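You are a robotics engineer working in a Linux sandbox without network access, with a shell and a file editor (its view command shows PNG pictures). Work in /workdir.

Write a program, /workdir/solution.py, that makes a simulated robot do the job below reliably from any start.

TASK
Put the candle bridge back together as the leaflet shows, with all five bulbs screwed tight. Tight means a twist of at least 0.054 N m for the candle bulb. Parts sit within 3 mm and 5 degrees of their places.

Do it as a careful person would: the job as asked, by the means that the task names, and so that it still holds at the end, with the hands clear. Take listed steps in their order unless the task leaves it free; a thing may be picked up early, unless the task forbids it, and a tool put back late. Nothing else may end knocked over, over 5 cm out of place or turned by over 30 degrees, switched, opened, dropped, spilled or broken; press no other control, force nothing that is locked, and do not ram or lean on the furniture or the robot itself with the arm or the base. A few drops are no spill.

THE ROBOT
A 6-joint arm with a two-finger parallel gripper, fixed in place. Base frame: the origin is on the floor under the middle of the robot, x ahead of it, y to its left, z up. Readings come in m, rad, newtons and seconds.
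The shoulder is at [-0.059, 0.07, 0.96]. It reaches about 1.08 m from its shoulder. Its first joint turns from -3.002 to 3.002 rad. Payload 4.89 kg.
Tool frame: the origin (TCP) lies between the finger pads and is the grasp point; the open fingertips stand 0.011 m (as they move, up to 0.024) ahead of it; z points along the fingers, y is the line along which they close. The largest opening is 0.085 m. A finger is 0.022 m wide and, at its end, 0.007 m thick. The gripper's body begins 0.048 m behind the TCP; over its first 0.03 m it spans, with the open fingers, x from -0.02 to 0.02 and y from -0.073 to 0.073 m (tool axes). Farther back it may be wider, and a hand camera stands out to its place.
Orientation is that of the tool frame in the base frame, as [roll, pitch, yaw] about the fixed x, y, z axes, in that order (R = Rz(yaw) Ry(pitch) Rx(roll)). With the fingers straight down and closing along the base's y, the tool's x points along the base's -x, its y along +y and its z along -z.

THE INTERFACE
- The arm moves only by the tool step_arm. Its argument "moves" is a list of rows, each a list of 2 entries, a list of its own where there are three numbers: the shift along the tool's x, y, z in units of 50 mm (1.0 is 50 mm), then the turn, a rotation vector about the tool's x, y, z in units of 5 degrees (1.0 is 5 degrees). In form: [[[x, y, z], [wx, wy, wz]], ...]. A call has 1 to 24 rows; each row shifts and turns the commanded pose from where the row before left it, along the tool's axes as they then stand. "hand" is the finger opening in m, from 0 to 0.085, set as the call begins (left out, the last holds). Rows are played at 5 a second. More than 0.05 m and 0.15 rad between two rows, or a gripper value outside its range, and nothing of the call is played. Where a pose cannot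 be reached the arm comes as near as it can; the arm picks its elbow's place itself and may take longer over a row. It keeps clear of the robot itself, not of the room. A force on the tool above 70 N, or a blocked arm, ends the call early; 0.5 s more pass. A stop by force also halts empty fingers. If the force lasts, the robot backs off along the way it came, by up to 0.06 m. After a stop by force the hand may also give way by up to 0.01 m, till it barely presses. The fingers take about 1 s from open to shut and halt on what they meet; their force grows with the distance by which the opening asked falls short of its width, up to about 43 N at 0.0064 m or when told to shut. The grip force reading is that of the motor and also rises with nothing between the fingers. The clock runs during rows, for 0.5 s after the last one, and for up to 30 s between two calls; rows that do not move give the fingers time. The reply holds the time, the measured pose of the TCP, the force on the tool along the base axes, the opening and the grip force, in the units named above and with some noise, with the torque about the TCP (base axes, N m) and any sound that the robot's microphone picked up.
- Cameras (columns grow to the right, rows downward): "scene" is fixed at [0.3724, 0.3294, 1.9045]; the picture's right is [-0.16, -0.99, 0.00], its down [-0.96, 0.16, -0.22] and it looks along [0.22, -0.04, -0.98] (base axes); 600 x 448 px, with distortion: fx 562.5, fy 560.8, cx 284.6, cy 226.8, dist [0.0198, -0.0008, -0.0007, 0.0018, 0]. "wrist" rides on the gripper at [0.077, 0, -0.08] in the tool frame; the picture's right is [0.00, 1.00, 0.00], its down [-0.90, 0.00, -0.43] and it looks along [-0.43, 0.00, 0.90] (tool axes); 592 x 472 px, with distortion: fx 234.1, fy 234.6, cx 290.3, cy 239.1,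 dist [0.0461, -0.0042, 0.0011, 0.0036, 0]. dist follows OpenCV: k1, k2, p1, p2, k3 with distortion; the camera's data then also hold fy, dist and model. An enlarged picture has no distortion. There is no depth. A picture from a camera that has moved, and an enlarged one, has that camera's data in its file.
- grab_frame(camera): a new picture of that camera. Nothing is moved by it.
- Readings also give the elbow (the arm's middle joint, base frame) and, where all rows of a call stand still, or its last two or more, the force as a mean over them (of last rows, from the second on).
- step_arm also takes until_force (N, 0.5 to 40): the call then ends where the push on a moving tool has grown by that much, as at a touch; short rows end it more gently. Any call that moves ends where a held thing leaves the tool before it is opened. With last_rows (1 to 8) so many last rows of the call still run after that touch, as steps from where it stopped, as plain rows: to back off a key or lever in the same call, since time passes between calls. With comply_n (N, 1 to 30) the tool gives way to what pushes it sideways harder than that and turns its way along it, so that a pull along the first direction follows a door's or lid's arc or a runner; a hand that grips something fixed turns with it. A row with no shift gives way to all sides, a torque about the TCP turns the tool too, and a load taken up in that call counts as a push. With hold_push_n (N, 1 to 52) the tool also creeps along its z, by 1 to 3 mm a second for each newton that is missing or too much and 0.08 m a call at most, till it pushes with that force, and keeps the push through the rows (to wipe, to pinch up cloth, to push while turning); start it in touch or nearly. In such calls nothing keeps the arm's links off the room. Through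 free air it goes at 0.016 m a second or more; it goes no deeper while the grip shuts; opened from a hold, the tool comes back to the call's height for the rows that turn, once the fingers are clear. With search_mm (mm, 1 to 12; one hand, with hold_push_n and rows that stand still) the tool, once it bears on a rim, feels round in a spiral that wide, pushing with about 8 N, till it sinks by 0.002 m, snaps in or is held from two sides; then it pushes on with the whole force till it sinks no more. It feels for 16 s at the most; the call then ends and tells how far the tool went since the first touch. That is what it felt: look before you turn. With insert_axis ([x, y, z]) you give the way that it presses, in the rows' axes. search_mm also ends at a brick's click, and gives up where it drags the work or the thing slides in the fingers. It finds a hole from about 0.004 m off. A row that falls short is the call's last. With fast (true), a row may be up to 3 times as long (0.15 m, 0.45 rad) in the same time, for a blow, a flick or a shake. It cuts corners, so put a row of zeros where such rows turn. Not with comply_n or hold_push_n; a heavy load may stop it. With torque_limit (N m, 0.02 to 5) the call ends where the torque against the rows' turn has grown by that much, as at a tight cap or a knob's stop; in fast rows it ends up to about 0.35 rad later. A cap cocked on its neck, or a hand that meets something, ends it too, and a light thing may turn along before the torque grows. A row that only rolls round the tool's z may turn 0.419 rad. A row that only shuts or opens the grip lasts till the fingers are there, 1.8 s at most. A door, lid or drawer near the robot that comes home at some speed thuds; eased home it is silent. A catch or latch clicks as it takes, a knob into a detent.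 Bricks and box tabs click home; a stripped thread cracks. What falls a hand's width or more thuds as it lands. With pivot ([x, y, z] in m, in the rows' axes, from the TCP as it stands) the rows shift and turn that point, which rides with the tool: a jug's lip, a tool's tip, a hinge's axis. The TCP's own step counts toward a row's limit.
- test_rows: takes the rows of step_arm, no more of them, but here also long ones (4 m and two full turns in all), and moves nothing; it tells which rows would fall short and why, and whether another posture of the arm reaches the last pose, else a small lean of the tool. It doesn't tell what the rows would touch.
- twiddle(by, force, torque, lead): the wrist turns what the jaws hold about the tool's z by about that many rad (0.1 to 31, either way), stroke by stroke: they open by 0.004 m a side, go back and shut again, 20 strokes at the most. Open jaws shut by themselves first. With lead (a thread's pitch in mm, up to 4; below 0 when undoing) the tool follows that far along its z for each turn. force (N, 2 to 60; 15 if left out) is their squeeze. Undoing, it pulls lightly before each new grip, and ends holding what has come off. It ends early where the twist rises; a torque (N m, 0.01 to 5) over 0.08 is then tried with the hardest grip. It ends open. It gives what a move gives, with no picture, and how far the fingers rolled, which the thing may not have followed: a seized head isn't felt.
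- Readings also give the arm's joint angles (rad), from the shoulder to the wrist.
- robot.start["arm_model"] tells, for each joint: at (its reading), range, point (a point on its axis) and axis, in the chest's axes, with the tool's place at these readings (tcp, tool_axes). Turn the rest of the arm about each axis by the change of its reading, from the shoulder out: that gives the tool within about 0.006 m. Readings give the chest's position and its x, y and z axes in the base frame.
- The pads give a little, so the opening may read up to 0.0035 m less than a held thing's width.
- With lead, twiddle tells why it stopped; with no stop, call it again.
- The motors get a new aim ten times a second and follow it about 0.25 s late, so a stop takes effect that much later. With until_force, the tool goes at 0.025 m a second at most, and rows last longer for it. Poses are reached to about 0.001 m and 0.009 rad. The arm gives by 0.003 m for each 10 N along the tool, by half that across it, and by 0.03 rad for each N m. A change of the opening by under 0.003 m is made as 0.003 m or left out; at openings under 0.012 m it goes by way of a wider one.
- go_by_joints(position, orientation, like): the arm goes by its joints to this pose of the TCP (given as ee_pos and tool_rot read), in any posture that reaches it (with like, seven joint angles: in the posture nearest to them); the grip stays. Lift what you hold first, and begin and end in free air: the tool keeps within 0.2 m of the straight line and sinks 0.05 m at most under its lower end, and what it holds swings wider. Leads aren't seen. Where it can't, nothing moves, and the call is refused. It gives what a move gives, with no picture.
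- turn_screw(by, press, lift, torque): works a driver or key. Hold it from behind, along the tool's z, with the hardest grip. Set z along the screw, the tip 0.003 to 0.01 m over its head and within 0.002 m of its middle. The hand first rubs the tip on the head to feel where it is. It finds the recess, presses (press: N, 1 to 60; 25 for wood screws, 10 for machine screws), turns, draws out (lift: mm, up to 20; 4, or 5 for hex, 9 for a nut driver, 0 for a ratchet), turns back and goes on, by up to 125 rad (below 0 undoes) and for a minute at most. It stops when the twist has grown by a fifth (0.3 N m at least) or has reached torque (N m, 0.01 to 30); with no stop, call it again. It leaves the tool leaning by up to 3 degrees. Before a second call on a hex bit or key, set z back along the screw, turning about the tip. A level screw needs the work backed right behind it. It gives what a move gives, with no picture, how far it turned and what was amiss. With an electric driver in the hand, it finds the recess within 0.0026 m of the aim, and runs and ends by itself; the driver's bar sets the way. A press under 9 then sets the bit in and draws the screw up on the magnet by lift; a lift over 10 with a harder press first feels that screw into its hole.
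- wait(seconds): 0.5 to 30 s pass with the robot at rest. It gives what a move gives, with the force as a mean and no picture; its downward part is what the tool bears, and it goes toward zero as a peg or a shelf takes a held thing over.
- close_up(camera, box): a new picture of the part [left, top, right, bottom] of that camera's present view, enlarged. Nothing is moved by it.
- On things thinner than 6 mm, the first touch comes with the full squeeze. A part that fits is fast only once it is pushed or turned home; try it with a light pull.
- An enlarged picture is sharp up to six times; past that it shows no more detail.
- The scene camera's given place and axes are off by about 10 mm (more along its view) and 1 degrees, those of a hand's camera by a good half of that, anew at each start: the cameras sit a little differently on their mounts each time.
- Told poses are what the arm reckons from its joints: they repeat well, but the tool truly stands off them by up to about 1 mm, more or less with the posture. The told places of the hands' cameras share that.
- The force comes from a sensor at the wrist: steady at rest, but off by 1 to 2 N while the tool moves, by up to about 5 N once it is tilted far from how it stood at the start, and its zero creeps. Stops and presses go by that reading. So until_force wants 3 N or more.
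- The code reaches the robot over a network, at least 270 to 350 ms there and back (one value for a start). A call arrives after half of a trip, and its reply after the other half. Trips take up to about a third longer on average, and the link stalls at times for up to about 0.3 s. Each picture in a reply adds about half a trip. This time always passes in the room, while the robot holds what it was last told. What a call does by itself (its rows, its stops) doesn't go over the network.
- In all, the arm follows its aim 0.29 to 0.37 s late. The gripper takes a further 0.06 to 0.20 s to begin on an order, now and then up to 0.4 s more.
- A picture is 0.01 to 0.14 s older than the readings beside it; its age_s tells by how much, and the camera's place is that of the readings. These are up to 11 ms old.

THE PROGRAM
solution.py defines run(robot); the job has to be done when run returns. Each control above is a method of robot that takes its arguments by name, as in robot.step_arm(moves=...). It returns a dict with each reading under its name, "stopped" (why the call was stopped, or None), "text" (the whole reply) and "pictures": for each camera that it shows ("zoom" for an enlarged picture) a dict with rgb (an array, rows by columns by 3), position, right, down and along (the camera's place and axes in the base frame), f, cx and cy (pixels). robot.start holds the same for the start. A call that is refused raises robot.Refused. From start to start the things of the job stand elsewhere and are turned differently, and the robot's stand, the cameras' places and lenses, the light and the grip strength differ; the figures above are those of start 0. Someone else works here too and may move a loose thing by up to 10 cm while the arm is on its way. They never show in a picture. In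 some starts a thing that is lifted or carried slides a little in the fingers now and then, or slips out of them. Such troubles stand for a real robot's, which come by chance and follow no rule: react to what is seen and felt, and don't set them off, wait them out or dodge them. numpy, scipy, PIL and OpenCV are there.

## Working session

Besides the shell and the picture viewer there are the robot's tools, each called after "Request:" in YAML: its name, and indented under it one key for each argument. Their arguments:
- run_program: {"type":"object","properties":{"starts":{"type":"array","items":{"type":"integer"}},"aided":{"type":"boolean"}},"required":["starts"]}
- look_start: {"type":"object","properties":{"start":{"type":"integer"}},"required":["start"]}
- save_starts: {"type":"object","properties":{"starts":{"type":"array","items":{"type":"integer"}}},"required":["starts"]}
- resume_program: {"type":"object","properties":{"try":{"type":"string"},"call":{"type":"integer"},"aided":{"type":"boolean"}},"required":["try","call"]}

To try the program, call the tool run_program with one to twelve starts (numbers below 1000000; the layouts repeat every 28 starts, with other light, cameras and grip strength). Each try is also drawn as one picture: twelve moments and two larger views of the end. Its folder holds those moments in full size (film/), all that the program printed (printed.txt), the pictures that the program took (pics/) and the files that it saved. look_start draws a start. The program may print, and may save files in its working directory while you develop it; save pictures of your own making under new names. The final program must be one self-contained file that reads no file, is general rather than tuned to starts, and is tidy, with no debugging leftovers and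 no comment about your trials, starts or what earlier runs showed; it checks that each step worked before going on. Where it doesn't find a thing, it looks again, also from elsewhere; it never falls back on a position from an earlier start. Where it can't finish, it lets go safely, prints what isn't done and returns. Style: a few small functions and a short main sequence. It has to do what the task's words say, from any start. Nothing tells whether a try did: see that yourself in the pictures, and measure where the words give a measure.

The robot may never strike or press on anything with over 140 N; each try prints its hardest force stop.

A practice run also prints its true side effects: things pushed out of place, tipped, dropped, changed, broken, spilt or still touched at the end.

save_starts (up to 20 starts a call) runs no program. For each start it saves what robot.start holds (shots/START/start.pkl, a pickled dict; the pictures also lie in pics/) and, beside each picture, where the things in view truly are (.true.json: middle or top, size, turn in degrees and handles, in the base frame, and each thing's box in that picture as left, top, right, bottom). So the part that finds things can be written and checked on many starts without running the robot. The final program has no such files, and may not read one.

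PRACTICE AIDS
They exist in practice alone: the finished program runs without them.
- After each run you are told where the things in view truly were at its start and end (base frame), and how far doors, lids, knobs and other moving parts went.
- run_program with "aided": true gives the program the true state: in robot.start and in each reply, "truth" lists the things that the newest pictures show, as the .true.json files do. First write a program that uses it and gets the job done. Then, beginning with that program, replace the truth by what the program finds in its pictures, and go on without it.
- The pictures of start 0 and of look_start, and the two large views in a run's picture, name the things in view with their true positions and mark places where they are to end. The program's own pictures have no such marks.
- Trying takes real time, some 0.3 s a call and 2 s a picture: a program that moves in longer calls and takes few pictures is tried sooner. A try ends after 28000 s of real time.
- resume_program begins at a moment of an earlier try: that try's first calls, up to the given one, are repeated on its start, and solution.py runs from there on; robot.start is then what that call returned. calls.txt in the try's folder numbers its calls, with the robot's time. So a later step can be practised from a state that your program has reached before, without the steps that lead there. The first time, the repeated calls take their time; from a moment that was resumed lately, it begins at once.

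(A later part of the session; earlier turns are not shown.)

```bash
cd /workdir && cat src/10_base.py src/20_shapes.py src/30_arm.py src/40_view.py
```

```text
"""Put the candle bridge together: drip rings, sleeves, bulbs (screwed tight), firs and the toadstool.

Every thing on the table has a shape model. The models are fitted to pictures of the wrist camera, and
grasps and paths are planned against them. Lengths are in m, except in the shape tables (mm).
"""
import functools
import itertools
from collections import namedtuple

import cv2
import numpy as np
from scipy.optimize import least_squares
from scipy.spatial.transform import Rotation

MM, DEG = 0.001, np.pi / 180
X, Y, UP = np.eye(3)
RANDOM = np.random.default_rng(1)


class Trouble(Exception):
    """A step did not work; the caller may look again and try anew."""


class Astray(Trouble):
    """Something is not where it is thought to be; the whole table needs another look."""


# ---------------------------------------------------------------- geometry

def dot(a, b):
    return np.einsum('...i,...i->...', a, b)


def length(v):
    return np.sqrt(dot(v, v))


def unit(v):
    return v / np.maximum(length(v), 1e-12)[..., None]


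def angle(a, b):
    return np.arccos(np.clip(dot(unit(a), unit(b)), -1, 1))


def heading(yaw, rise=0.0):
    """Unit vectors of the given compass direction and angle over the horizon."""
    return np.stack(np.broadcast_arrays(np.cos(yaw) * np.cos(rise), np.sin(yaw) * np.cos(rise), np.sin(rise)), -1)


def pose(place=(0, 0, 0), axes=np.eye(3)):
    place = np.asarray(place, float)
    result = np.zeros(np.broadcast_shapes(place.shape[:-1], axes.shape[:-2]) + (4, 4))
    result[..., :3, :3], result[..., :3, 3], result[..., 3, 3] = axes, place, 1
    return result


def turn(vector):
    vector = np.asarray(vector, float)
    return Rotation.from_rotvec(vector.reshape(-1, 3)).as_matrix().reshape(vector.shape + (3,))


def turn_between(a, b):
    """Rotation vector that takes pose a to pose b, in the axes of a."""
    return Rotation.from_matrix(np.swapaxes(a[..., :3, :3], -1, -2) @ b[..., :3, :3]).as_rotvec()


def axes_from(z, towards_x):
    y = unit(np.cross(z, towards_x))
    return np.stack(np.broadcast_arrays(np.cross(y, z), y, z), -1)


def inverse(frame):
    axes = np.swapaxes(frame[..., :3, :3], -1, -2)
    return pose(-np.einsum('...ij,...j->...i', axes, frame[..., :3, 3]), axes)


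def carry(frame, points):
    """Points of a frame (or of each of many frames) in the outer frame."""
    origin = frame[..., None, :3, 3] if frame.ndim > 2 else frame[:3, 3]
    return points @ np.swapaxes(frame[..., :3, :3], -1, -2) + origin


def shifted(frame, by):
    return pose(frame[..., :3, 3] + by, frame[..., :3, :3])


def nudged(frame, change, about):
    """The frame shifted by change[:3] and turned by change[3:] about a point, all in outer axes."""
    rotation = turn(change[..., 3:])
    arm = np.einsum('...ij,...j->...i', rotation, frame[..., :3, 3] - about)
    return pose(about + change[..., :3] + arm, rotation @ frame[..., :3, :3])


def spaced(start, end, step):
    """Middles of the equal pieces, each at most a step long, between two points."""
    start, end = np.atleast_1d(start).astype(float), np.atleast_1d(end).astype(float)
    count = max(1, int(np.ceil(length(end - start) / step)))
    return start + (end - start) * ((np.arange(count) + 0.5) / count)[:, None]


def ramp(values, zero, one):
    return np.clip((values - zero) / (one - zero), 0, 1)


# ---------------------------------------------------------------- shapes

class Box:
    """A cuboid between two corners (mm); the colour is that of its top."""

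    def __init__(self, low, high, colour=None, seen=True):
        self.low, self.high = np.array(low) * MM, np.array(high) * MM
        self.colour, self.seen = colour, seen
        self.hull = np.array(list(itertools.product(*zip(self.low, self.high))))

    def distance(self, points):
        over = np.maximum(self.low - points, points - self.high)
        return length(np.maximum(over, 0)) + np.minimum(functools.reduce(np.maximum, over.T), 0)

    def outline(self, eye, step):
        edges = [(a, b) for a, b in itertools.combinations(self.hull, 2) if np.count_nonzero(a - b) == 1]
        lines = [spaced(a, b, step) for a, b in edges]
        return np.vstack(lines), np.vstack([0 * line + unit(b - a) for line, (a, b) in zip(lines, edges)])

    def patches(self):
        xs, ys = (spaced(self.low[k], self.high[k], 0.025)[:, 0] for k in (0, 1))
        points = np.array(list(itertools.product(xs, ys, [self.high[2]])))
        return points, 0 * points + UP * np.prod((self.high - self.low)[:2]) / len(points)


class Lathe:
    """A turned body with an upright axis; the profile (radius, height in mm) runs outward at the bottom.

    The corners of the profile with the given numbers (or else all) are sharp enough to be seen as rims.
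    """
    CELL, MARGIN = 0.2 * MM, 20 * MM

    def __init__(self, profile, colour=None, at=(0, 0, 0), seen=True, sharp=None):
        self.profile, self.at = np.array(profile, float) * MM, np.array(at) * MM
        self.colour, self.seen = colour, seen
        self.sides = list(zip(self.profile, self.profile[1:]))
        self.sharp = range(len(profile)) if sharp is None else sharp
        self.hull = np.vstack([self.circle(r, z, 12)[0] for r, z in self.profile])
        self.low, self.high = self.hull.min(0), self.hull.max(0)
        self.corner = np.array([0, self.profile[:, 1].min() - self.MARGIN])
        size = np.int32((self.profile.max(0) + self.MARGIN - self.corner) / self.CELL)
        solid = np.zeros(size[::-1], np.uint8)
        cv2.fillPoly(solid, [np.int32(np.round((self.profile - self.corner) / self.CELL))], 1)
        outside, inside = (cv2.distanceTransform(mask, cv2.DIST_L2, 5) for mask in (1 - solid, solid))
        self.table = (outside - np.maximum(inside - 1, 0)) * self.CELL

    def circle(self, radius, height, count):
        outward = heading((np.arange(count) + 0.5) * 2 * np.pi / count)
        return self.at + radius * outward + height * UP, outward

    def distance(self, points):
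        local = points - self.at
        cells = (np.stack([np.hypot(local[..., 0], local[..., 1]), local[..., 2]], -1) - self.corner) / self.CELL
        near = np.clip(cells, 0, np.array(self.table.shape[::-1]) - 1)
        column, row = np.moveaxis(np.int32(near + 0.5), -1, 0)
        return self.table[row, column] + length(cells - near) * self.CELL

    def outline(self, eye, step):
        """Points and tangents of the rims and of the lines where the surface turns away from the eye."""
        points, tangents, eye = [], [], eye - self.at
        for k in np.flatnonzero(self.profile[:-1, 0] > 0):
            rim, outward = self.circle(*self.profile[k], max(12, int(2 * np.pi * self.profile[k, 0] / step)))
            before, after = (dot((b - a)[1] * outward - (b - a)[0] * UP, eye + self.at - rim) for a, b in (self.sides[k - 1], self.sides[k]))
            shown = (before * after < 0) | (k in self.sharp)
            points.append(rim[shown])
            tangents.append(np.cross(UP, outward[shown]))
        for a, b in self.sides:
            (r, z), (dr, dz) = spaced(a, b, min(step, 5 * MM)).T, unit(b - a)
            cosine = (r[0] + dr * (eye[2] - z[0]) / dz) / max(np.hypot(*eye[:2]), 1e-6) if dz > 0.1 else 1
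            for side in (-1, 1) if abs(cosine) < 1 and length(b - a) > 1.5 * MM else ():
                outward = heading(np.arctan2(eye[1], eye[0]) + side * np.arccos(cosine))
                points.append(self.at + r[:, None] * outward + z[:, None] * UP)
                tangents.append(np.tile(dr * outward + dz * UP, (len(r), 1)))
        return np.vstack(points), np.vstack(tangents)

    def patches(self):
        """Points of the surface with their normals, which are as long as the patches are large."""
        points, normals = [], []
        for a, b in self.sides:
            stations = spaced(a, b, 7 * MM)
            dr, dz = (b - a) / len(stations)
            for r, z in stations:
                ring, outward = self.circle(r, z, 8 if r < 12 * MM else 14)
                points.append(ring)
                normals.append((dz * outward - dr * UP) * 2 * np.pi * r / len(ring))
        return np.vstack(points), np.vstack(normals)


class Shape:
    """A kind of thing: solid pieces, the holes seen in them, and the coloured skin by which it is found."""

    def __init__(self, name, pieces, holes=(), skin=None, step=3 * MM):
        self.name, self.pieces, self.holes, self.step = name, pieces, holes, step
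        self.hull = np.vstack([piece.hull for piece in pieces])
        self.low, self.high = self.hull.min(0), self.hull.max(0)
        self.middle, self.corners = (self.low + self.high) / 2, Box(self.low / MM, self.high / MM).hull
        self.skin = [(piece.colour, *piece.patches()) for piece in skin or pieces if piece.colour]
        self.colour = self.skin[0][0] if self.skin else None
        self.one_side = sum(length(normals).sum() for _, _, normals in self.skin) / 4

    def distance(self, points, reach):
        """Signed distance of the points from the surface, capped at the reach."""
        result = np.full(len(points), reach)
        x, y, z = np.ascontiguousarray(points.T)
        for piece in self.pieces:
            low, high = piece.low - reach, piece.high + reach
            near = np.flatnonzero((x > low[0]) & (x < high[0]) & (y > low[1]) & (y < high[1]) & (z > low[2]) & (z < high[2]))
            if len(near):
                result[near] = np.minimum(result[near], piece.distance(points[near]))
        return result

    def outline(self, eye):
        lines = [piece.outline(eye, self.step) for piece in [*self.pieces, *self.holes] if piece.seen]
        return np.vstack([points for points, _ in lines]), np.vstack([tangents for _, tangents in lines])


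def rod(radius, height, at, **more):
    return Lathe([(0, 0), (radius, 0), (radius, height), (0, height)], at=at, **more)


def hole(radius, at):
    return Lathe([(radius, 0), (0, 0)], at=at)


RING = Shape('drip ring', [Lathe([(7.05, 0), (13, 0), (19.7, 3), (19.7, 12), (17.7, 12), (17.7, 7), (11, 4), (7.05, 4),
                                  (7.05, 0)], sharp=[3, 4, 7])],
             skin=[Lathe([(7, 1), (19.7, 3), (19.7, 12), (7, 9)], 'brass')])
SLEEVE = Shape('candle sleeve', [Lathe([(8, 0), (9.22, 0), (9.22, 59.5), (8, 59.5), (7, 58.5), (7, 1), (8, 0)],
                                       sharp=[1, 2, 4, 5])],
               skin=[Lathe([(7, 0), (9.2, 0), (9.2, 59.5), (7, 59.5)], 'cream')])
BULB = Shape('candle bulb', [Lathe([(0, 0), (1.9, 0), (4.35, 2.5), (4.35, 10.3), (6.85, 10.3), (7.57, 13), (7.6, 24),
                                    (6.6, 31), (5, 39), (1.15, 50.4), (0, 50.4)], sharp=[4])],
             skin=[Lathe([(0, 10.3), (7.5, 11), (7.6, 24), (5, 39), (1.2, 50.4)], 'white'),
                   Lathe([(0, 0), (4.35, 2), (4.35, 10.3)], 'brass')])
FIR = Shape('fir tree', [Lathe([(0, 0), (4, 0), (4, 12), (10, 12), (10, 26), (15.9, 26), (15.9, 30.9), (10.2, 42),
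                                (13.45, 42), (13.45, 46.9), (7.9, 57), (9.95, 57), (9.95, 61.9), (1, 75), (0, 75)],
                               sharp=[1, 3, 5])],
            skin=[Lathe([(10, 26), (15.9, 26), (15.5, 31), (12, 47), (9, 62), (1, 75)], 'green')])
TOADSTOOL = Shape('toadstool', [Lathe([(0, 0), (4, 0), (4, 12), (9.6, 12), (8.55, 36), (16.95, 36), (16.95, 44.5),
                                       (13.5, 50), (8.7, 54), (4, 56), (0, 56)], sharp=[1, 3, 5])],
                  skin=[Lathe([(8.5, 36), (17, 36), (17, 44.5), (13.5, 50), (4, 56), (0, 56)], 'red'),
                        Lathe([(4, 12), (9.6, 12), (9.3, 20)], 'white')])

POSTS = [(-140, 30, 108.8), (140, 30, 108.8), (-70, 30, 135.8), (70, 30, 135.8), (0, 30, 162.8)]
BRIDGE_HOLES = [(-105, -32, 20), (105, -32, 20), (0, -32, 20)]
BRIDGE_MARKS = np.array([*POSTS, *BRIDGE_HOLES]) * MM
POST_LENGTH = 64
BRIDGE_BLOCKS = [Box((max(x - 34.5, -167), 8.5, z - 88), (min(x + 34.5, 167), 51.5, z - POST_LENGTH), 'red') for x, _, z in POSTS]
BRIDGE = Shape('candle bridge',
               [Box((-175, -58, 3), (175, 58, 20), 'wood'), *BRIDGE_BLOCKS,
                *[Box((x - 9.5, 9, z - 11), (x + 9.5, 51, z), 'red') for x, z in ((-105, 51.8), (-35, 78.8), (35, 78.8), (105, 51.8))],
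                *[rod(6.5, POST_LENGTH, (x, y, z - POST_LENGTH)) for x, y, z in POSTS]],
               holes=[hole(4.1, at) for at in BRIDGE_HOLES] + [hole(4.9, at) for at in POSTS],
               skin=[*BRIDGE_BLOCKS, Box((-175, -58, 0), (175, 0, 20), 'wood')], step=10 * MM)
PEG_BOARD = Shape('peg board', [Box((-75, -140, 0), (75, 140, 12), 'wood'),
                                *[rod(6.25, 13, (-42, y, 12), colour='wood') for y in range(-110, 111, 55)]], step=10 * MM)
HOLE_BOARD = Shape('hole board', [Box((-75, -140, 0), (75, 140, 22), 'wood')],
                   holes=[hole(5.25, (-40, y, 22)) for y in range(-110, 111, 55)]
                   + [hole(4.5, (35, y, 22)) for y in (-90, 0, 90)], step=10 * MM)
VALVE_RACK = Shape('valve rack', [Box((-90, -150, 0), (90, 150, 24), 'wood'), Box((6, -122, 24), (34, -102, 44)),
                                  *[rod(19, top - 24, (x, y, 24), seen=False) for x in (-62, 0, 62)
                                    for y, top in ((-34, 82), (38, 95), (113, 113))]], step=10 * MM)
LEAFLET = Shape('leaflet', [Box((-210, 0, -3), (210, 301, 0))], step=15 * MM,
                skin=[*[Box((x - 38, y, -1), (x + 38, y + 22, 0), 'print') for x in (-150, -50, 50, 150) for y in (48, 173)],
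                      *[Box((-200, y, -1), (200, y + 20, 0), 'paper') for y in (115, 235)]])
LEAFLET_SLOPE = 60.4 * DEG
TABLE = Shape('table', [Box((0, 0, -30), (2400, 700, 0))], step=15 * MM)
SURROUNDINGS = Shape('wall and radio', [Box((-500, -1000, -700), (0, 1500, 1500)), Box((1175, 130, 0), (1800, 420, 140)),
                                        Box((1140, 430, 0), (1800, 660, 280))])
TABLE_FROM_RACK = pose((-1.052, -0.198, 0))


class Thing:
    """A shape at a pose in the base frame."""

    def __init__(self, shape, frame):
        self.shape, self.pose = shape, frame

    @property
    def middle(self):
        return carry(self.pose, self.shape.middle)

    @property
    def axis(self):
        return self.pose[:3, 2]

    @property
    def hull(self):
        return carry(self.pose, self.shape.hull)

    def distance(self, points, reach):
        return self.shape.distance(carry(inverse(self.pose), points), reach)


def without(things, *left_out):
    return [thing for thing in things if thing not in left_out]


def distance_to(things, points, reach):
    """Distance of each point from the nearest of the things, capped at the reach."""
    flat = points.reshape(-1, 3)
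    result = np.full(len(flat), reach)
    x, y, z = columns = np.ascontiguousarray(flat.T)
    least, most = columns.min(1, initial=np.inf), columns.max(1, initial=-np.inf)
    for thing in things:
        corners = thing.pose[:3, :3] @ thing.shape.corners.T + thing.pose[:3, 3:]
        low, high = corners.min(1) - reach, corners.max(1) + reach
< truncated lines 313-393 >
...pheres(opening):
    """Centres and radii of the spheres and bare points that stand for the fingers: their corners, and the rest."""
    h, t = opening / 2 / MM, fingertip(opening) / MM
    grid = itertools.product
    corners = [*grid((-11, 11), [h + 7.5], [t], [0]), *grid((-7, 7), [h + 13], [t - 6], [0])]
    rest = [*grid((-11, -5.5, 0, 5.5, 11), [h], [t], [0]), *grid((-5.5, 0, 5.5), [h + 7.5], [t], [0]),
            *grid((-11, 11), (h, h + 7.5), t - np.array([5, 10, 16, 22, 29, 36]), [0]),
            *grid((-7, 0, 7), [h + 3.75], t - np.array([4, 11, 18, 25, 32]), [3.75]),
            *grid([0], [h + 6.5], t - np.array([12, 19, 26, 33]), [6.5]),
            *grid((-7, 7), [h + 13], t - np.array([16, 26]), [0])]
    return [np.vstack([finger, np.array(finger) * [1, -1, 1, 1]]) * MM for finger in (corners, rest)]


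def hand_spheres(opening):
    """The same for the knuckles, the palm, the hand's body and the camera, with some room to spare."""
    h, t = opening / 2 / MM, fingertip(opening) / MM
    grid = itertools.product
    return MM * np.array([*grid((-9, 9), (-h - 20, -0.75 * h - 12, 0.75 * h + 12, h + 20), [t - 48], [13]),
                          *grid((-3, 3), (-52, -26, 0, 26, 52), (-70, -88), [23]),
                          *grid([0], [0], (-115, -140, -165), [44]), (0, 0, -200, 52),
                          (83, 0, -101, 26), (55, 0, -112, 19), *grid([-43], [0], (-92, -111), [19])])


def room_for_spheres(centres, radii, things, enough):
    return (distance_to(things, centres, enough + radii.max()) - radii).min(-1)


def room_for_hand(tools, opening, things, enough=12 * MM):
    """Least distance between the hand and the things for each tool pose, up to what is enough; negative in touch."""
    room = np.full(len(tools), enough)
    corners, fingers = finger_spheres(opening)
    for spheres in corners, hand_spheres(opening), fingers:
        free = room > 0
        room[free] = np.minimum(room[free], room_for_spheres(carry(tools[free], spheres[:, :3]), spheres[:, 3], things, enough))
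    return room


def room_for_arm(joints, things, enough=12 * MM):
    """The same for the arm's links; negative where the arm is folded too tightly or there is no posture."""
    valid = np.isfinite(joints[:, 0])
    elbow, end, inner, outer, tools = arm_points(joints[valid])
    forearm = np.linspace(elbow, end + 0.01 * unit(end - elbow), 11, axis=1) + 0.05 * (inner - end)[:, None]
    housings = (end, inner), (inner, outer), (outer, outer + 0.08 * tools[:, :3, 2])
    wrist = np.concatenate([np.linspace(a - 0.02 * unit(b - a), b, 5, axis=1) for a, b in housings], 1)
    hand = carry(tools, np.array([[0, 0, 0], [0.085, 0, -0.1], [0, 0, -0.1], [0, 0, -HAND_LENGTH]]))
    apart = (length(hand[:, :, None] - forearm[:, None]).min(2) - [0.125, 0.1, 0.125, 0.125]).min(1)
    off_column = length((np.concatenate([hand, wrist], 1) - SHOULDER)[..., :2]).min(1) - 0.2
    room = room_for_spheres(np.concatenate([forearm, wrist], 1), np.append(np.linspace(0.085, 0.063, 11), [0.052] * 15), things, enough)
    result = np.full(len(joints), -1.0)
    result[valid] = np.where(np.minimum(apart, off_column) > 0, room, -1)
    return np.minimum(result, enough)


def joint_line(start, end):
    """Postures along a straight line in joint space, close enough together to be played as rows."""
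    count = max(1, int(np.abs(end - start).max() / 0.14))
    while True:
        joints = np.linspace(start, end, count + 1)
        tools = tool_at(joints)
        excess = max(length(np.diff(tools[:, :3, 3], axis=0)).max() / 0.044,
                     length(turn_between(tools[:-1], tools[1:])).max() / 0.135)
        if excess <= 1:
            return joints[1:]
        count = int(np.ceil(count * excess))


def straight_line(start, end, step):
    """Tool poses from one pose (left out) to another."""
    rotation, shift = turn_between(start, end), end[:3, 3] - start[:3, 3]
    count = max(1, int(np.ceil(max(length(shift), 0.33 * length(rotation)) / step)))
    shares = np.arange(1, count + 1)[:, None] / count
    return pose(start[:3, 3] + shares * shift, start[:3, :3] @ turn(shares * rotation))


def eased(start, tools):
    """The tool poses, ending in two short steps, which the arm follows more exactly than a long one."""
    last = np.diff(np.concatenate([start[None], tools])[-2:, :3, 3], axis=0)[0]
    if length(last) < 6.6 * MM:
        return tools
    return np.concatenate([tools[:-1], shifted(tools[-1], np.array([-4.4, -2.2, 0])[:, None] * MM * unit(last))])


# ---------------------------------------------------------------- talking to the robot

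STILL = [[0, 0, 0], [0, 0, 0]]


class Arm:
    """The robot's controls, and its latest readings."""

    def __init__(self, robot):
        self.robot, self.calibration = robot, Calibration()
        self.read(robot.start)
        self.lens = robot.start['pictures']['wrist']
        self.camera_on_tool = inverse(self.told) @ camera_pose(self.lens)

    @property
    def tool(self):
        return with_joint_errors(self.told, self.calibration.joint_errors)

    def read(self, reply):
        self.told = pose(reply['ee_pos'], Rotation.from_euler('xyz', reply['tool_rot']).as_matrix())
        self.joints = np.delete(reply['joint angles'], 2)
        self.opening = float(np.clip(reply['gripper_width'], 0, WIDE_OPEN))
        self.force = np.array(reply['ft_force'])
        return reply

    def ask(self, control, **arguments):
        try:
            return getattr(self.robot, control)(**arguments)
        except self.robot.Refused as refusal:
            raise Trouble(f'{control} was refused: {refusal}') from refusal

    def do(self, control, **arguments):
        return self.read(self.ask(control, **arguments))

    def follow(self, tools, **options):
        """Move through tool poses. Returns why the arm stopped early, or None."""
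        tools = with_joint_errors(tools, -self.calibration.joint_errors)
        tools = eased(self.told, np.concatenate([straight_line(self.told, tools[0], 0.045), tools[1:]]))
        while len(tools):
            chain, tools = np.concatenate([self.told[None], tools[:22]]), tools[22:]
            shifts = (inverse(chain[:-1]) @ chain[1:])[:, :3, 3] / 0.05
            turns = turn_between(chain[:-1], chain[1:]) / (5 * DEG)
            reply = self.do('step_arm', moves=np.stack([shifts, turns], 1).tolist() + [STILL, STILL], **options)
            if reply['stopped']:
                return reply['stopped']
            if length(self.told[:3, 3] - chain[-1, :3, 3]) > 5 * MM or length(turn_between(self.told, chain[-1])) > 0.04:
                return 'the arm fell short'
        return None

    def move(self, target, step=0.02, **options):
        return self.follow(straight_line(self.tool, target, step), **options)

    def set_opening(self, opening):
        self.do('step_arm', moves=[STILL], hand=float(np.clip(opening, 0, WIDE_OPEN)))

    def feel(self, way):
        """Press the held part along a way and feel round in a spiral; tells if it sank in or is held from two sides."""
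        reply = self.do('step_arm', moves=[STILL], hold_push_n=6, search_mm=4, insert_axis=(way @ self.tool[:3, :3]).tolist())
        NOTE('felt', reply['stopped'])
        return 'it sank' in (reply['stopped'] or '')

    def look(self, points=None):
        """An enlarged picture of the wrist camera that holds the given points, or else the whole of its view."""
        size = np.array(self.lens['rgb'].shape[1::-1])
        low, high, distance = np.zeros(2), size, 0.5
        if points is not None:
            local = carry(inverse(self.tool @ self.camera_on_tool @ self.calibration.correction), points)
            flat = np.clip(local[:, :2] / np.maximum(local[:, 2:], 0.01), -1.3, 1.3)
            pixels = flat * (1 + self.lens['dist'][0] * dot(flat, flat))[:, None] * self.lens['f']
            pixels = np.clip(pixels + [self.lens['cx'], self.lens['cy']], 0, size)
            half = size / 2 * np.clip((np.ptp(pixels, axis=0) / size).max(), 1 / 6, 1)
            middle = np.clip((pixels.min(0) + pixels.max(0)) / 2, half, size - half)
            low, high, distance = middle - half, middle + half, max(local[:, 2].mean(), 0.1)
        picture = self.ask('close_up', camera='wrist', box=[int(edge) for edge in (*low, *high)])['pictures']['zoom']
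        told = pose(self.told[:3, 3], camera_pose(picture)[:3, :3] @ self.camera_on_tool[:3, :3].T)
        picture = dict(picture, position=carry(told, self.camera_on_tool[:3, 3]))
        return View(self.calibration, picture, told, self.opening, distance)


# ---------------------------------------------------------------- pictures

def colour_map(name, rgb, grey, bulb_size):
    """How much (0 to 1) each pixel looks like the named colour, given the grey in which the table is shown."""
    red, green, blue = np.moveaxis(np.log(np.float32(rgb / grey) + 0.04), -1, 0)
    redness, yellowness = red - green, green - blue
    redness_at_most = redness + 0.2 * ramp(rgb[..., 0], 245, 253)
    if name == 'wood':
        return ramp(yellowness + 0.06 * ramp(rgb[..., 1], 245, 253), 0.12, 0.22) * ramp(redness_at_most, 0.03, 0.08) * ramp(redness, 0.5, 0.4)
    if name == 'red':
        return ramp(redness - np.maximum(yellowness, 0), 0.12, 0.28)
    if name == 'print':
        return ramp(redness_at_most + yellowness, 0.12, 0.25) * ramp(rgb[..., 2], 235, 215)
    if name == 'paper':
        return ramp(green, -0.4, 0.4) * ramp(red - blue, 0.25, 0.15)
    if name == 'green':
        return ramp(redness_at_most, -0.1, -0.25) * ramp(yellowness, 0, 0.1)
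    if name == 'brass':
        glare = np.maximum(ramp(green, 0.7, 0.85), ramp(rgb[..., 2], 225, 245))
        return np.maximum(ramp(yellowness - redness, 0.25, 0.4) * ramp(redness_at_most, -0.08, 0), glare)
    if name == 'cream':
        lit = ramp(yellowness, 0.08, 0.14) * ramp(yellowness, 0.5, 0.4) * ramp(green, -0.6, -0.3)
        return np.maximum(lit * ramp(redness_at_most, -0.05, 0) * ramp(redness, 0.18, 0.12), 0.4 * colour_map('wood', rgb, grey, bulb_size))
    ground = cv2.morphologyEx(blue, cv2.MORPH_OPEN, np.ones((bulb_size, bulb_size), np.uint8))
    return ramp(blue - ground, 0.08, 0.25) * ramp(yellowness, 0.2, 0.13) * ramp(np.abs(redness), 0.2, 0.12) * ramp(green, -0.5, -0.1)


class Calibration:
    """The errors of the wrist camera's mount and of the joints' readings, and the grey in which the table is shown."""

    def __init__(self):
        self.mount, self.joint_errors, self.grey = np.zeros(6), np.zeros(6), np.full(3, 90.0)

    @property
    def correction(self):
        return pose(self.mount[:3], turn(self.mount[3:]))


def camera_pose(picture):
    return pose(picture['position'], np.column_stack([picture[axis] for axis in ('right', 'down', 'along')]))


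class View:
    """An enlarged picture of the wrist camera, with the hand masked out."""

    def __init__(self, calibration, picture, told, opening, distance):
        self.calibration, self.told, self.distance = calibration, told, distance
        self.levers = (with_joint_errors(told, 1e-4 * np.eye(6)) - told) / 1e-4
        self.on_tool = inverse(told) @ camera_pose(picture)
        self.rgb = np.asarray(picture['rgb'])[..., :3]
        self.focal, self.centre = picture['f'], np.array([picture['cx'], picture['cy']])
        self.smooth = cv2.GaussianBlur(self.rgb.astype(np.float32), (0, 0), 0.8)
        self.mask(hand_boxes(opening), 3 * MM)

    def mask(self, boxes, margin):
        """Leave out the pixels that these boxes of the hand cover."""
        self.free = 1 - np.float32(self.cover([carry(self.tool, box) for box in boxes], margin))
        self.depth, self.colours = 9 * self.free, {}

    @property
    def tool(self):
        return self.told + np.einsum('j,jab->ab', self.calibration.joint_errors, self.levers)

    @property
    def pose(self):
        return self.tool @ self.on_tool @ self.calibration.correction

    @property
    def eye(self):
        return self.pose[:3, 3]

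    def project(self, points):
        """Pixels and depths of points of the base frame."""
        local = carry(inverse(self.pose), points)
        depth = np.maximum(local[..., 2], 0.01)
        return self.centre + self.focal * local[..., :2] / depth[..., None], depth

    def rays(self, pixels):
        """Directions of the lines of sight through some pixels, scaled to unit depth."""
        return np.column_stack([(pixels - self.centre) / self.focal, np.ones(len(pixels))]) @ self.pose[:3, :3].T

    def holds(self, points, border=0):
        pixels, _ = self.project(points)
        return np.all((pixels > border) & (pixels < np.array(self.free.shape[::-1]) - border), -1)

    def hide_behind(self, things):
        """Note for each pixel how deep the camera can see before it meets the hand or one of the things."""
        self.depth = 9 * self.free
        for thing in things:
            eye = carry(inverse(thing.pose), self.eye)
            for piece in thing.shape.pieces:
                rows, columns = np.nonzero(self.cover([carry(thing.pose, piece.hull)]))
                rays = self.rays(np.column_stack([columns, rows])) @ thing.pose[:3, :3] + 1e-9
                entry = np.minimum((piece.low - eye) / rays, (piece.high - eye) / rays).max(1)
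                self.depth[rows, columns] = np.minimum(self.depth[rows, columns], entry)

    def cover(self, clouds, margin=0.0):
        """Mask of the convex hulls of some clouds of points."""
        mask = np.zeros(self.rgb.shape[:2], np.uint8)
        for cloud in clouds:
            pixels, depth = self.project(cloud)
            hull = cv2.convexHull(np.int32(np.clip(np.round(pixels), -8000, 8000)))
            cv2.fillConvexPoly(mask, hull, 1)
            cv2.polylines(mask, [hull], True, 1, int(np.clip(2 * margin * self.focal / depth.max(), 1, 200)))
        return mask

    def silhouette(self, things, margin=0.0, but=None):
        """Mask of the things, without their pieces of one colour."""
        return self.cover([carry(thing.pose, piece.hull) for thing in things for piece in thing.shape.pieces
                           if not but or piece.colour != but], margin)

    def colour(self, name):
        """Map from -1 (not of this colour) over 0 (hidden by the hand) to 1."""
        if name not in self.colours:
            bulb_size = int(24 * MM * self.focal / self.distance) | 1
            likeness = colour_map(name, self.smooth, self.calibration.grey, bulb_size)
            self.colours[name] = np.float32(2 * likeness - 1) * self.free
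        return self.colours[name]


def sample(image, pixels):
    """Interpolated values of an image; zero outside it."""
    flat = np.float32(pixels.reshape(-1, 2))
    padded = np.vstack([flat, np.zeros((-len(flat) % 1000, 2), np.float32)]).reshape(-1, 1000, 2)
    values = cv2.remap(image, padded, None, cv2.INTER_LINEAR)
    return values.reshape((-1,) + image.shape[2:])[:len(flat)].reshape(pixels.shape[:-1] + image.shape[2:])
```

```bash
cd /workdir && cat src/50_fit.py src/60_scene.py src/65_parts.py
```

```text
# ---------------------------------------------------------------- fitting shapes to pictures

# A spread is a matrix whose rows are the likely errors of a pose: a shift and a turn, in the base frame.

def on_table(shift, yaw, height=0.0):
    return np.diag([shift, shift, height, 0, 0, yaw])


def free_pose(shift, lean):
    return np.diag([shift, shift, shift, lean, lean, lean])


def in_axes(frame):
    """Takes a spread from the axes of a frame to those of the base."""
    return np.kron(np.eye(2), frame[:3, :3].T)


class ColourSearch:
    """Scores poses of a shape by how well its skin covers the pixels of its colours that nothing else explains."""

    def __init__(self, shape, views):
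        self.shape = shape
        self.maps = {view: {name: view.colour(name).copy() for name, _, _ in shape.skin} for view in views}

    def rule_out(self, things, margin=2 * MM, but=None):
        for view, maps in self.maps.items():
            covered = view.silhouette(things, margin, but) > 0
            for image in maps.values():
                image[covered] = np.minimum(image[covered], 0)

    def tally(self, frames):
        """For each pose: the area (m2) that is seen in the right colour less that in a wrong one, and all that is seen."""
        matched, seen = np.zeros((2, len(frames)))
        middles = carry(frames, self.shape.middle[None])[:, 0]
        for view, maps in self.maps.items():
            near = np.flatnonzero(view.holds(middles, -length(self.shape.high - self.shape.middle) * view.focal / view.distance))
            towards_eye = unit(carry(inverse(frames[near]), view.eye[None])[:, 0] - self.shape.middle)
            for name, points, normals in self.shape.skin if len(near) else ():
                pixels, depth = view.project(carry(frames[near], points))
                areas = np.maximum(towards_eye @ normals.T, 0) * (sample(view.depth, pixels) > depth - 2 * MM)
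                if name == 'white':  # shows only where the light from above falls on it
                    areas *= ramp(frames[near, 2, :3] @ unit(normals).T, -0.05, 0.25)
                matched[near] += dot(areas, sample(maps[name], pixels))
                seen[near] += areas.sum(-1)
        return matched, seen

    def match(self, frames):
        return self.tally(frames)[0]

    def share(self, thing):
        """The match of one thing as a share of its area in view, from -1 to 1."""
        matched, seen = self.tally(thing.pose[None])
        return matched[0] / max(seen[0], 1e-9)

    def seeds(self, frames):
        """The poses, each shifted sideways so that its skin lies behind some pixel of the shape's main colour."""
        rays = [view.rays(3.0 * np.argwhere(maps[self.shape.colour][::3, ::3] > 0.3)[:, ::-1]) for view, maps in self.maps.items()]
        eyes = np.repeat([view.eye for view in self.maps], [len(some) for some in rays], 0)
        if not len(eyes):
            return frames[:0]
        chosen = RANDOM.integers(len(eyes), size=len(frames))
        eyes, rays = eyes[chosen], np.vstack(rays)[chosen]
        skin = np.vstack([points for name, points, _ in self.shape.skin if name == self.shape.colour])
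        anchors = carry(frames, skin[RANDOM.integers(len(skin), size=(len(frames), 1))])[:, 0]
        spots = eyes + rays * ((anchors - eyes)[:, 2] / np.minimum(rays[:, 2], -0.05))[:, None]
        return shifted(frames, (spots - anchors) * [1, 1, 0])

    def best(self, seeds, spread, starts=4):
        """The best pose that is reached from the most promising seeds."""
        found = np.array([self.improve(seed, spread, tries=100) for seed in seeds[np.argsort(-self.match(seeds))[:starts]]])
        return found[self.match(found).argmax()]

    def improve(self, frame, spread, rounds=8, tries=200):
        about = carry(frame, self.shape.middle)
        return nudged(frame, climb(lambda c: self.match(nudged(frame, c, about)), spread, rounds, tries), about)


def climb(score, spread, rounds=8, tries=200):
    """Cross-entropy search for the change of pose that scores best."""
    best, mix = np.zeros(6), spread
    for _ in range(rounds):
        changes = best + RANDOM.standard_normal((tries, len(mix))) @ mix
        changes[0] = best
        elite = changes[np.argsort(-score(changes))[:tries // 10]]
        mix = np.vstack([0.9 * (elite - best) / np.sqrt(len(elite)), 0.3 * mix])
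        mix = np.linalg.qr(mix, mode='r')
        best = elite[:len(elite) // 2].mean(0)
    return best


class Edges:
    """The visible outline of a thing in one view, with the picture's edge strength across it."""
    SAMPLES = 41

    def __init__(self, thing, view, others, reach):
        points, tangents = thing.shape.outline(carry(inverse(thing.pose), view.eye))
        points, tangents = carry(thing.pose, points), tangents @ thing.pose[:3, :3].T
        pixels, depth = view.project(points)
        keep = sample(view.free, pixels) > 0.99
        keep[keep] = in_sight(points[keep], view.eye, [thing, *others])
        self.points, pixels, depth = points[keep], pixels[keep], depth[keep]
        self.view, self.count = view, keep.sum()
        if not self.count:
            return
        along = unit(view.project(self.points + 1e-4 * tangents[keep])[0] - pixels)
        across = along[:, ::-1] * [1, -1]
        self.pixel = depth / view.focal
        self.normals = np.column_stack([across, -dot(across, pixels - view.centre) / view.focal]) @ view.pose[:3, :3].T
        self.step = np.maximum(2 * reach / self.SAMPLES, 0.5 * self.pixel)
        offsets = (np.arange(self.SAMPLES + 2) - self.SAMPLES // 2 - 1) * (self.step / self.pixel)[:, None]
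        lines = pixels[:, None] + offsets[..., None] * across[:, None]
        tones = sum(sample(view.smooth, lines + k * along[:, None]) for k in (-2, 0, 2)) / 3 / view.calibration.grey
        level = cv2.GaussianBlur(tones, (13, 1), 3, borderType=cv2.BORDER_REPLICATE)[:, 1:-1] + 0.05
        light = tones ** 2.2
        self.strength = np.tanh(length((light[:, 2:] - light[:, :-2]) / level ** 1.7) / 0.9)
        self.strength *= np.all((lines[:, 1:-1] > 1) & (lines[:, 1:-1] < np.array(view.free.shape[::-1]) - 2), -1)

    def slopes(self, about):
        """How the outline moves across itself as the thing shifts and turns about a point."""
        return np.hstack([self.normals, np.cross(self.points - about, self.normals)])

    def score(self, moves):
        at = np.clip(np.int32(moves / self.step + self.SAMPLES / 2), 0, self.SAMPLES - 1)
        return self.strength[np.arange(self.count), at].sum(-1)

    def nearest(self, tolerance):
        """Offset and strength of the picture's edge that best answers each point of the outline."""
        left, middle, right = self.strength[:, :-2], self.strength[:, 1:-1], self.strength[:, 2:]
        peak = (middle > left) & (middle >= right) & (middle > 0.15)
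        steps = np.arange(middle.shape[1]) - middle.shape[1] // 2
        offsets = (steps + 0.5 * (right - left) / np.maximum(2 * middle - left - right, 1e-6)) * self.step[:, None]
        tolerance = np.maximum(tolerance, self.pixel)[:, None]
        worth = peak * middle / (1 + (offsets / tolerance) ** 2) ** 2
        best = np.arange(self.count), worth.argmax(1)
        return np.where(peak[best], offsets[best], 0), worth[best]


def edges_of(thing, views, others, reach):
    found = [Edges(thing, view, [other for other in others if other is not thing], reach) for view in views]
    return [edges for edges in found if edges.count > 5]


def align(thing, views, others, spread):
    """Search the neighbourhood of a thing's pose for where its outline lies on edges."""
    outlines = edges_of(thing, views, others, 2.5 * length(spread[:, :3]).max())
    about = thing.middle
    slopes = [edges.slopes(about) for edges in outlines]
    if outlines:
        change = climb(lambda c: sum(e.score(c @ s.T) for e, s in zip(outlines, slopes)), spread, tries=300)
        thing.pose = nudged(thing.pose, change, about)


def refine(thing, views, others, spread, tolerances, mount_spread=np.zeros((6, 6))):
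    """Least-squares fit of a thing (and, if wanted, the camera's mount) to the nearest edges, within tolerances in mm.

    Returns the share of the outline that is matched.
    """
    total = np.zeros(12)
    for tolerance in np.array(tolerances) * MM:
        outlines = edges_of(thing, views, others, 3 * tolerance)
        if not outlines:
            return 0.0
        rows = np.vstack([np.hstack([edges.slopes(thing.middle) @ spread.T,
                                     -edges.slopes(edges.view.eye) @ (mount_spread @ in_axes(edges.view.pose)).T])
                          for edges in outlines])
        offsets, worth = np.hstack([edges.nearest(tolerance) for edges in outlines])
        weighted = rows.T * worth / (np.concatenate([edges.pixel for edges in outlines]) ** 2 + (0.3 * MM) ** 2)
        change = np.linalg.solve(weighted @ rows + np.eye(12), weighted @ offsets - total)
        total += change
        thing.pose = nudged(thing.pose, change[:6] @ spread, thing.middle)
        outlines[0].view.calibration.mount += change[6:] @ mount_spread
    return np.mean(ramp(worth, 0.05, 0.25))

# ---------------------------------------------------------------- what stands on the table

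BOARDS = PEG_BOARD, HOLE_BOARD, VALVE_RACK
MOUNT_SPREAD = np.diag([6 * MM, 6 * MM, 10 * MM, 0.7 * DEG, 0.7 * DEG, 0.7 * DEG])
JOINT_SPREAD = np.array([0, 0.001, 0.001, 0.002, 0.003, 0])


def random_yaws(count):
    return pose(axes=turn(UP * RANDOM.uniform(0, 2 * np.pi, (count, 1))))


def standing_at(search, rest, count=4000):
    """The best pose by colour of a large thing, whose pose at the origin is given."""
    seeds = search.seeds(random_yaws(count) @ rest)
    return search.best(seeds, on_table(15 * MM, 8 * DEG)) if len(seeds) else None


def settle(thing, views, others):
    """Fit a large standing thing to its edges; returns how well it fits."""
    align(thing, views, others, on_table(8 * MM, 3 * DEG))
    return refine(thing, views, others, on_table(10 * MM, 3 * DEG, 2 * MM), (4, 2.5, 1.5))


def settle_either_way(shape, frame, views, others):
    """Fit a board as it stands and turned round; returns the better fit and the board."""
    tries = [Thing(shape, frame @ pose(axes=turn(UP * flip))) for flip in (0, np.pi)]
    return max(((settle(thing, views, others), thing) for thing in tries), key=lambda fit: fit[0])


def find_large(shape, rest, views, others):
    """Look for the bridge or the leaflet anywhere in the views."""
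    search = ColourSearch(shape, views)
    search.rule_out(others, 10 * MM)
    for _ in range(3):
        frame = standing_at(search, rest, 8000)
        thing = None if frame is None else Thing(shape, frame)
        support = thing and settle(thing, views, others)
        NOTE('large', shape.name, support, thing and search.share(thing))
        if thing and min(support, search.share(thing)) > 0.2 and support + search.share(thing) > 0.75:
            return thing
    raise Trouble(f'the {shape.name} is not in view')


def find_slabs(views, bridge):
    """Rough poses of the three wooden slabs that stand beside the bridge."""
    search, frames = ColourSearch(HOLE_BOARD, views), []
    search.rule_out([bridge])
    for _ in BOARDS:
        frames.append(standing_at(search, pose(bridge.pose[2, 3] * UP)))
        if frames[-1] is None:
            raise Trouble('a board is not in view')
        search.rule_out([Thing(HOLE_BOARD, frames[-1])], 20 * MM)
    return frames


def name_boards(frames, views, others):
    """The peg board, the hole board and the valve rack, told apart by how well they fit at the slabs' poses."""
    fits = []
    for shape in BOARDS:
        search = ColourSearch(shape, views)
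        search.rule_out(others)
        tries = [settle_either_way(shape, search.improve(frame, on_table(10 * MM, 4 * DEG), 5, 80), views, others) for frame in frames]
        fits.append([(support + search.share(board), board) for support, board in tries])
    NOTE('boards', np.array([[score for score, _ in row] for row in fits]))
    best = max(([fits[kind][slab] for kind, slab in enumerate(order)] for order in itertools.permutations(range(3))),
               key=lambda choice: sum(score for score, _ in choice))
    if min(score for score, _ in best) < 1:
        raise Trouble('a board is not in view')
    return [thing for _, thing in best]


def seen_alone(bridge, view, others):
    """Where the bridge seems to stand in one view, whatever the camera's error; and how well it fits there."""
    alone = Thing(BRIDGE, bridge.pose)
    for edges in edges_of(alone, [view], others, 25 * MM):
        across = np.linalg.svd((view.eye - alone.middle)[None])[2][1:]
        shifts = np.array(list(itertools.product(np.arange(-25, 26) * MM, repeat=2))) @ across
        alone.pose = shifted(alone.pose, shifts[edges.score(shifts @ edges.normals.T).argmax()])
    return alone, refine(alone, [view], others, free_pose(8 * MM, 1.5 * DEG), (4, 3, 3, 2, 2, 1.5, 1, 1))


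def calibrate(bridge, views, others):
    """Find the errors of camera mount and joints from views of the bridge that differ in the hand's attitude."""
    calibration = views[0].calibration
    spread = np.concatenate([MOUNT_SPREAD.diagonal(), JOINT_SPREAD, on_table(20 * MM, 2 * DEG, 20 * MM).diagonal()])

    def adopt(values):
        calibration.mount, calibration.joint_errors, change = np.split(values * spread, 3)
        return nudged(bridge.pose, change, bridge.middle)

    def errors(values):
        points = carry(adopt(values), BRIDGE_MARKS)
        return np.concatenate([values, *[np.arcsinh(2 * (view.project(points)[0] - pixels).ravel()) for view, pixels in seen]])

    for _ in range(2):
        fits = [(view, *seen_alone(bridge, view, others)) for view in views]
        seen = [(view, view.project(carry(alone.pose, BRIDGE_MARKS))[0]) for view, alone, support in fits if support > 0.6]
        bridge.pose = adopt(least_squares(errors, np.zeros(18)).x)
    return refine(bridge, views, others, on_table(5 * MM, 1 * DEG, 5 * MM), (2, 1.5, 1, 1, 0.7, 0.7, 0.7), MOUNT_SPREAD)

# ---------------------------------------------------------------- finding the loose parts

RESTING_LEANS = {RING: [0], FIR: [0, 0, 99], TOADSTOOL: [0, 0, 70], SLEEVE: [0, 0, 90], BULB: [90]}
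FLOORS, BLOCK_TOPS = [0, 0, 0, 0, 11, 12, 21], [21, 45, 72, 99]
PEG_LENGTH = {RING: 0, SLEEVE: 0, FIR: 12 * MM, TOADSTOOL: 12 * MM, BULB: 10.3 * MM}


def set_down(shape, leans, floors):
    """Poses of a part that leans by these angles, in random directions, with its lowest point at these heights."""
    frames = random_yaws(len(leans)) @ pose(axes=turn(X * leans[:, None]))
    return shifted(frames, (floors - carry(frames, shape.hull)[..., 2].min(1))[:, None] * UP)


def misfit(shape, frames, things):
    """How far the part floats over the things or sinks into them (a peg may be in a hole), for each pose."""
    gaps = distance_to(things, carry(frames, shape.hull), 30 * MM)
    peg = (shape.hull[:, 2] < PEG_LENGTH[shape] - 0.05 * MM) & (frames[:, 2, 2, None] > 0.98)
    return np.maximum(gaps.min(1), -np.where(peg, 0, gaps).min(1))


def end_over_end(part):
    return Thing(part.shape, nudged(part.pose, np.concatenate([[0, 0, 0], np.pi * part.pose[:3, 0]]), part.middle))


def fit_part(part, views, others, spread):
    """Fit a part that is roughly in place to the edges in the views, without spinning it; returns how well it fits."""
    views, across = [view for view in views if view.holds(part.middle)], part.pose[:3, 0]
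    align(part, views, others, spread / 2)
    support = refine(part, views, others, spread, (1.5, 1, 0.6, 0.5))
    part.pose = pose(part.pose[:3, 3], axes_from(part.axis, across))
    return support


def plainly_gone(part, views):
    """Tells whether the views show other colours where a part should be."""
    matched, seen = ColourSearch(part.shape, views).tally(part.pose[None])
    return matched[0] < -0.1 * part.shape.one_side and matched[0] < -0.3 * seen[0]


def likeliest(search, seeds, spread, table, others):
    """The part that the best seeds lead to, either way round, and its merit from colour, edges and footing."""
    shape, fits = search.shape, []
    seeds = seeds[np.argsort(-search.match(seeds))[:60]]
    seeds = seeds[np.argsort(np.maximum(misfit(shape, seeds, [table, *others]), 3 * MM), kind='stable')[:3]]
    first = Thing(shape, search.best(seeds, 1.7 * spread))
    for part in [first, end_over_end(first)] if shape in (RING, BULB) else [first]:
        part.pose = search.improve(part.pose, spread, 5, 100)
        support = fit_part(part, search.maps, others, spread + free_pose(0.3 * MM, 0.5 * DEG))
        unsound = ramp(misfit(shape, part.pose[None], [table, *others])[0], 2 * MM, 12 * MM)
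        upside_down = part.axis[2] < -0.5
        fits.append((support + 0.3 * search.share(part) - 0.3 * unsound - 0.12 * upside_down, part))
    return max(fits, key=lambda fit: fit[0])


def find_kind(shape, views, table, known, region, thorough):
    """All parts of one kind whose middles lie in a region (a test for points); a thorough search includes the bridge."""
    search, found, misses, count = ColourSearch(shape, views), [], 0, 5000 if thorough else 2500
    bridges = [thing for thing in known if thing.shape is BRIDGE]
    search.rule_out(without(known, *bridges) if thorough and shape is not TOADSTOOL else known, but='wood')
    search.rule_out(bridges if shape is SLEEVE and not thorough else [])

    def seeds(leans):
        floors = table.pose[2, 3] + RANDOM.choice(FLOORS + BLOCK_TOPS if thorough else FLOORS, count) * MM
        frames = search.seeds(set_down(shape, leans * DEG, floors))
        return frames[region(carry(frames, shape.middle[None])[:, 0])]

    while misses < (12 if thorough else 7):
        resting, leaning = seeds(RANDOM.choice(RESTING_LEANS[shape], count)), seeds(RANDOM.uniform(0, 115, count))
        if min(len(resting), len(leaning)) < 3 or search.match(resting).max() < 0.12 * shape.one_side:
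            misses += 3
            continue
        merit, part = likeliest(search, resting, on_table(3 * MM, 7 * DEG), table, known + found)
        if merit < 1.05:
            other_merit, other = likeliest(search, leaning, free_pose(3 * MM, 7 * DEG), table, known + found)
            if other_merit > merit + 0.06:
                merit, part = other_merit, other
        if merit > 0.62 and search.share(part) > 0.1:
            found.append(part)
        else:
            misses += 1
        search.rule_out([part])
    return found


def bulbs_in_holes(views, known, region):
    """Bulbs that stand in holes. They take on the wood's tint, so that little of their colour is asked for."""
    search, found = ColourSearch(BULB, views), []
    for frame in [thing.pose @ pose(opening.at - 9 * MM * UP) for thing in known for opening in thing.shape.holes]:
        bulb = Thing(BULB, frame)
        vacant = distance_to([thing for thing in known if thing.shape in RESTING_LEANS], bulb.middle[None], 20 * MM)[0] > 8 * MM
        if vacant and region(bulb.middle) and search.share(bulb) > -0.4:
            support = fit_part(bulb, views, known, np.diag([1 * MM, 1 * MM, 2 * MM, 2 * DEG, 2 * DEG, 0]))
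            NOTE('hole', bulb, search.share(bulb), support)
            found += [bulb] if support + 0.3 * search.share(bulb) > 0.42 else []
    return found


def find_parts(views, table, known, region, thorough=False):
    """The loose parts that the views show in a region."""
    for view in views:
        view.hide_behind(known)
    found = []
    for shape in RESTING_LEANS:
        found += find_kind(shape, views, table, known + found, region, thorough)
    return found + bulbs_in_holes(views, known + found, region)


def fit_in_hand(part, view):
    """How well the held part fits a picture, and the part: as it was taken, unless it has plainly slid in the fingers."""
    def spread(shift, lean):
        return np.diag([shift * MM, 0.3 * MM, shift * MM, *np.array([0.3, 1, 0.3]) * lean * DEG]) @ in_axes(view.tool)

    def rough(frame):
        seen = Thing(part.shape, frame)
        align(seen, [view], [], spread(2, 4))
        return refine(seen, [view], [], spread(3, 8), (2, 1.5, 1)), seen

    def polished(seen, doubt):
        for _ in range(3):
            support = fit_part(seen, [view], [], spread(1.5, 4))
            if support - doubt > 0.85:
                break
        return support - doubt, seen

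    fits = [polished(Thing(part.shape, part.pose), 0)]
    if fits[0][0] < 0.85:
        slid = nudged(part.pose, RANDOM.standard_normal((100, 6)) @ spread(5, 12), view.tool[:3, 3])
        fits += [polished(seen, 0.14) for _, seen in sorted(map(rough, slid), key=lambda fit: -fit[0])[:4]]
    return max(fits, key=lambda fit: fit[0])
```

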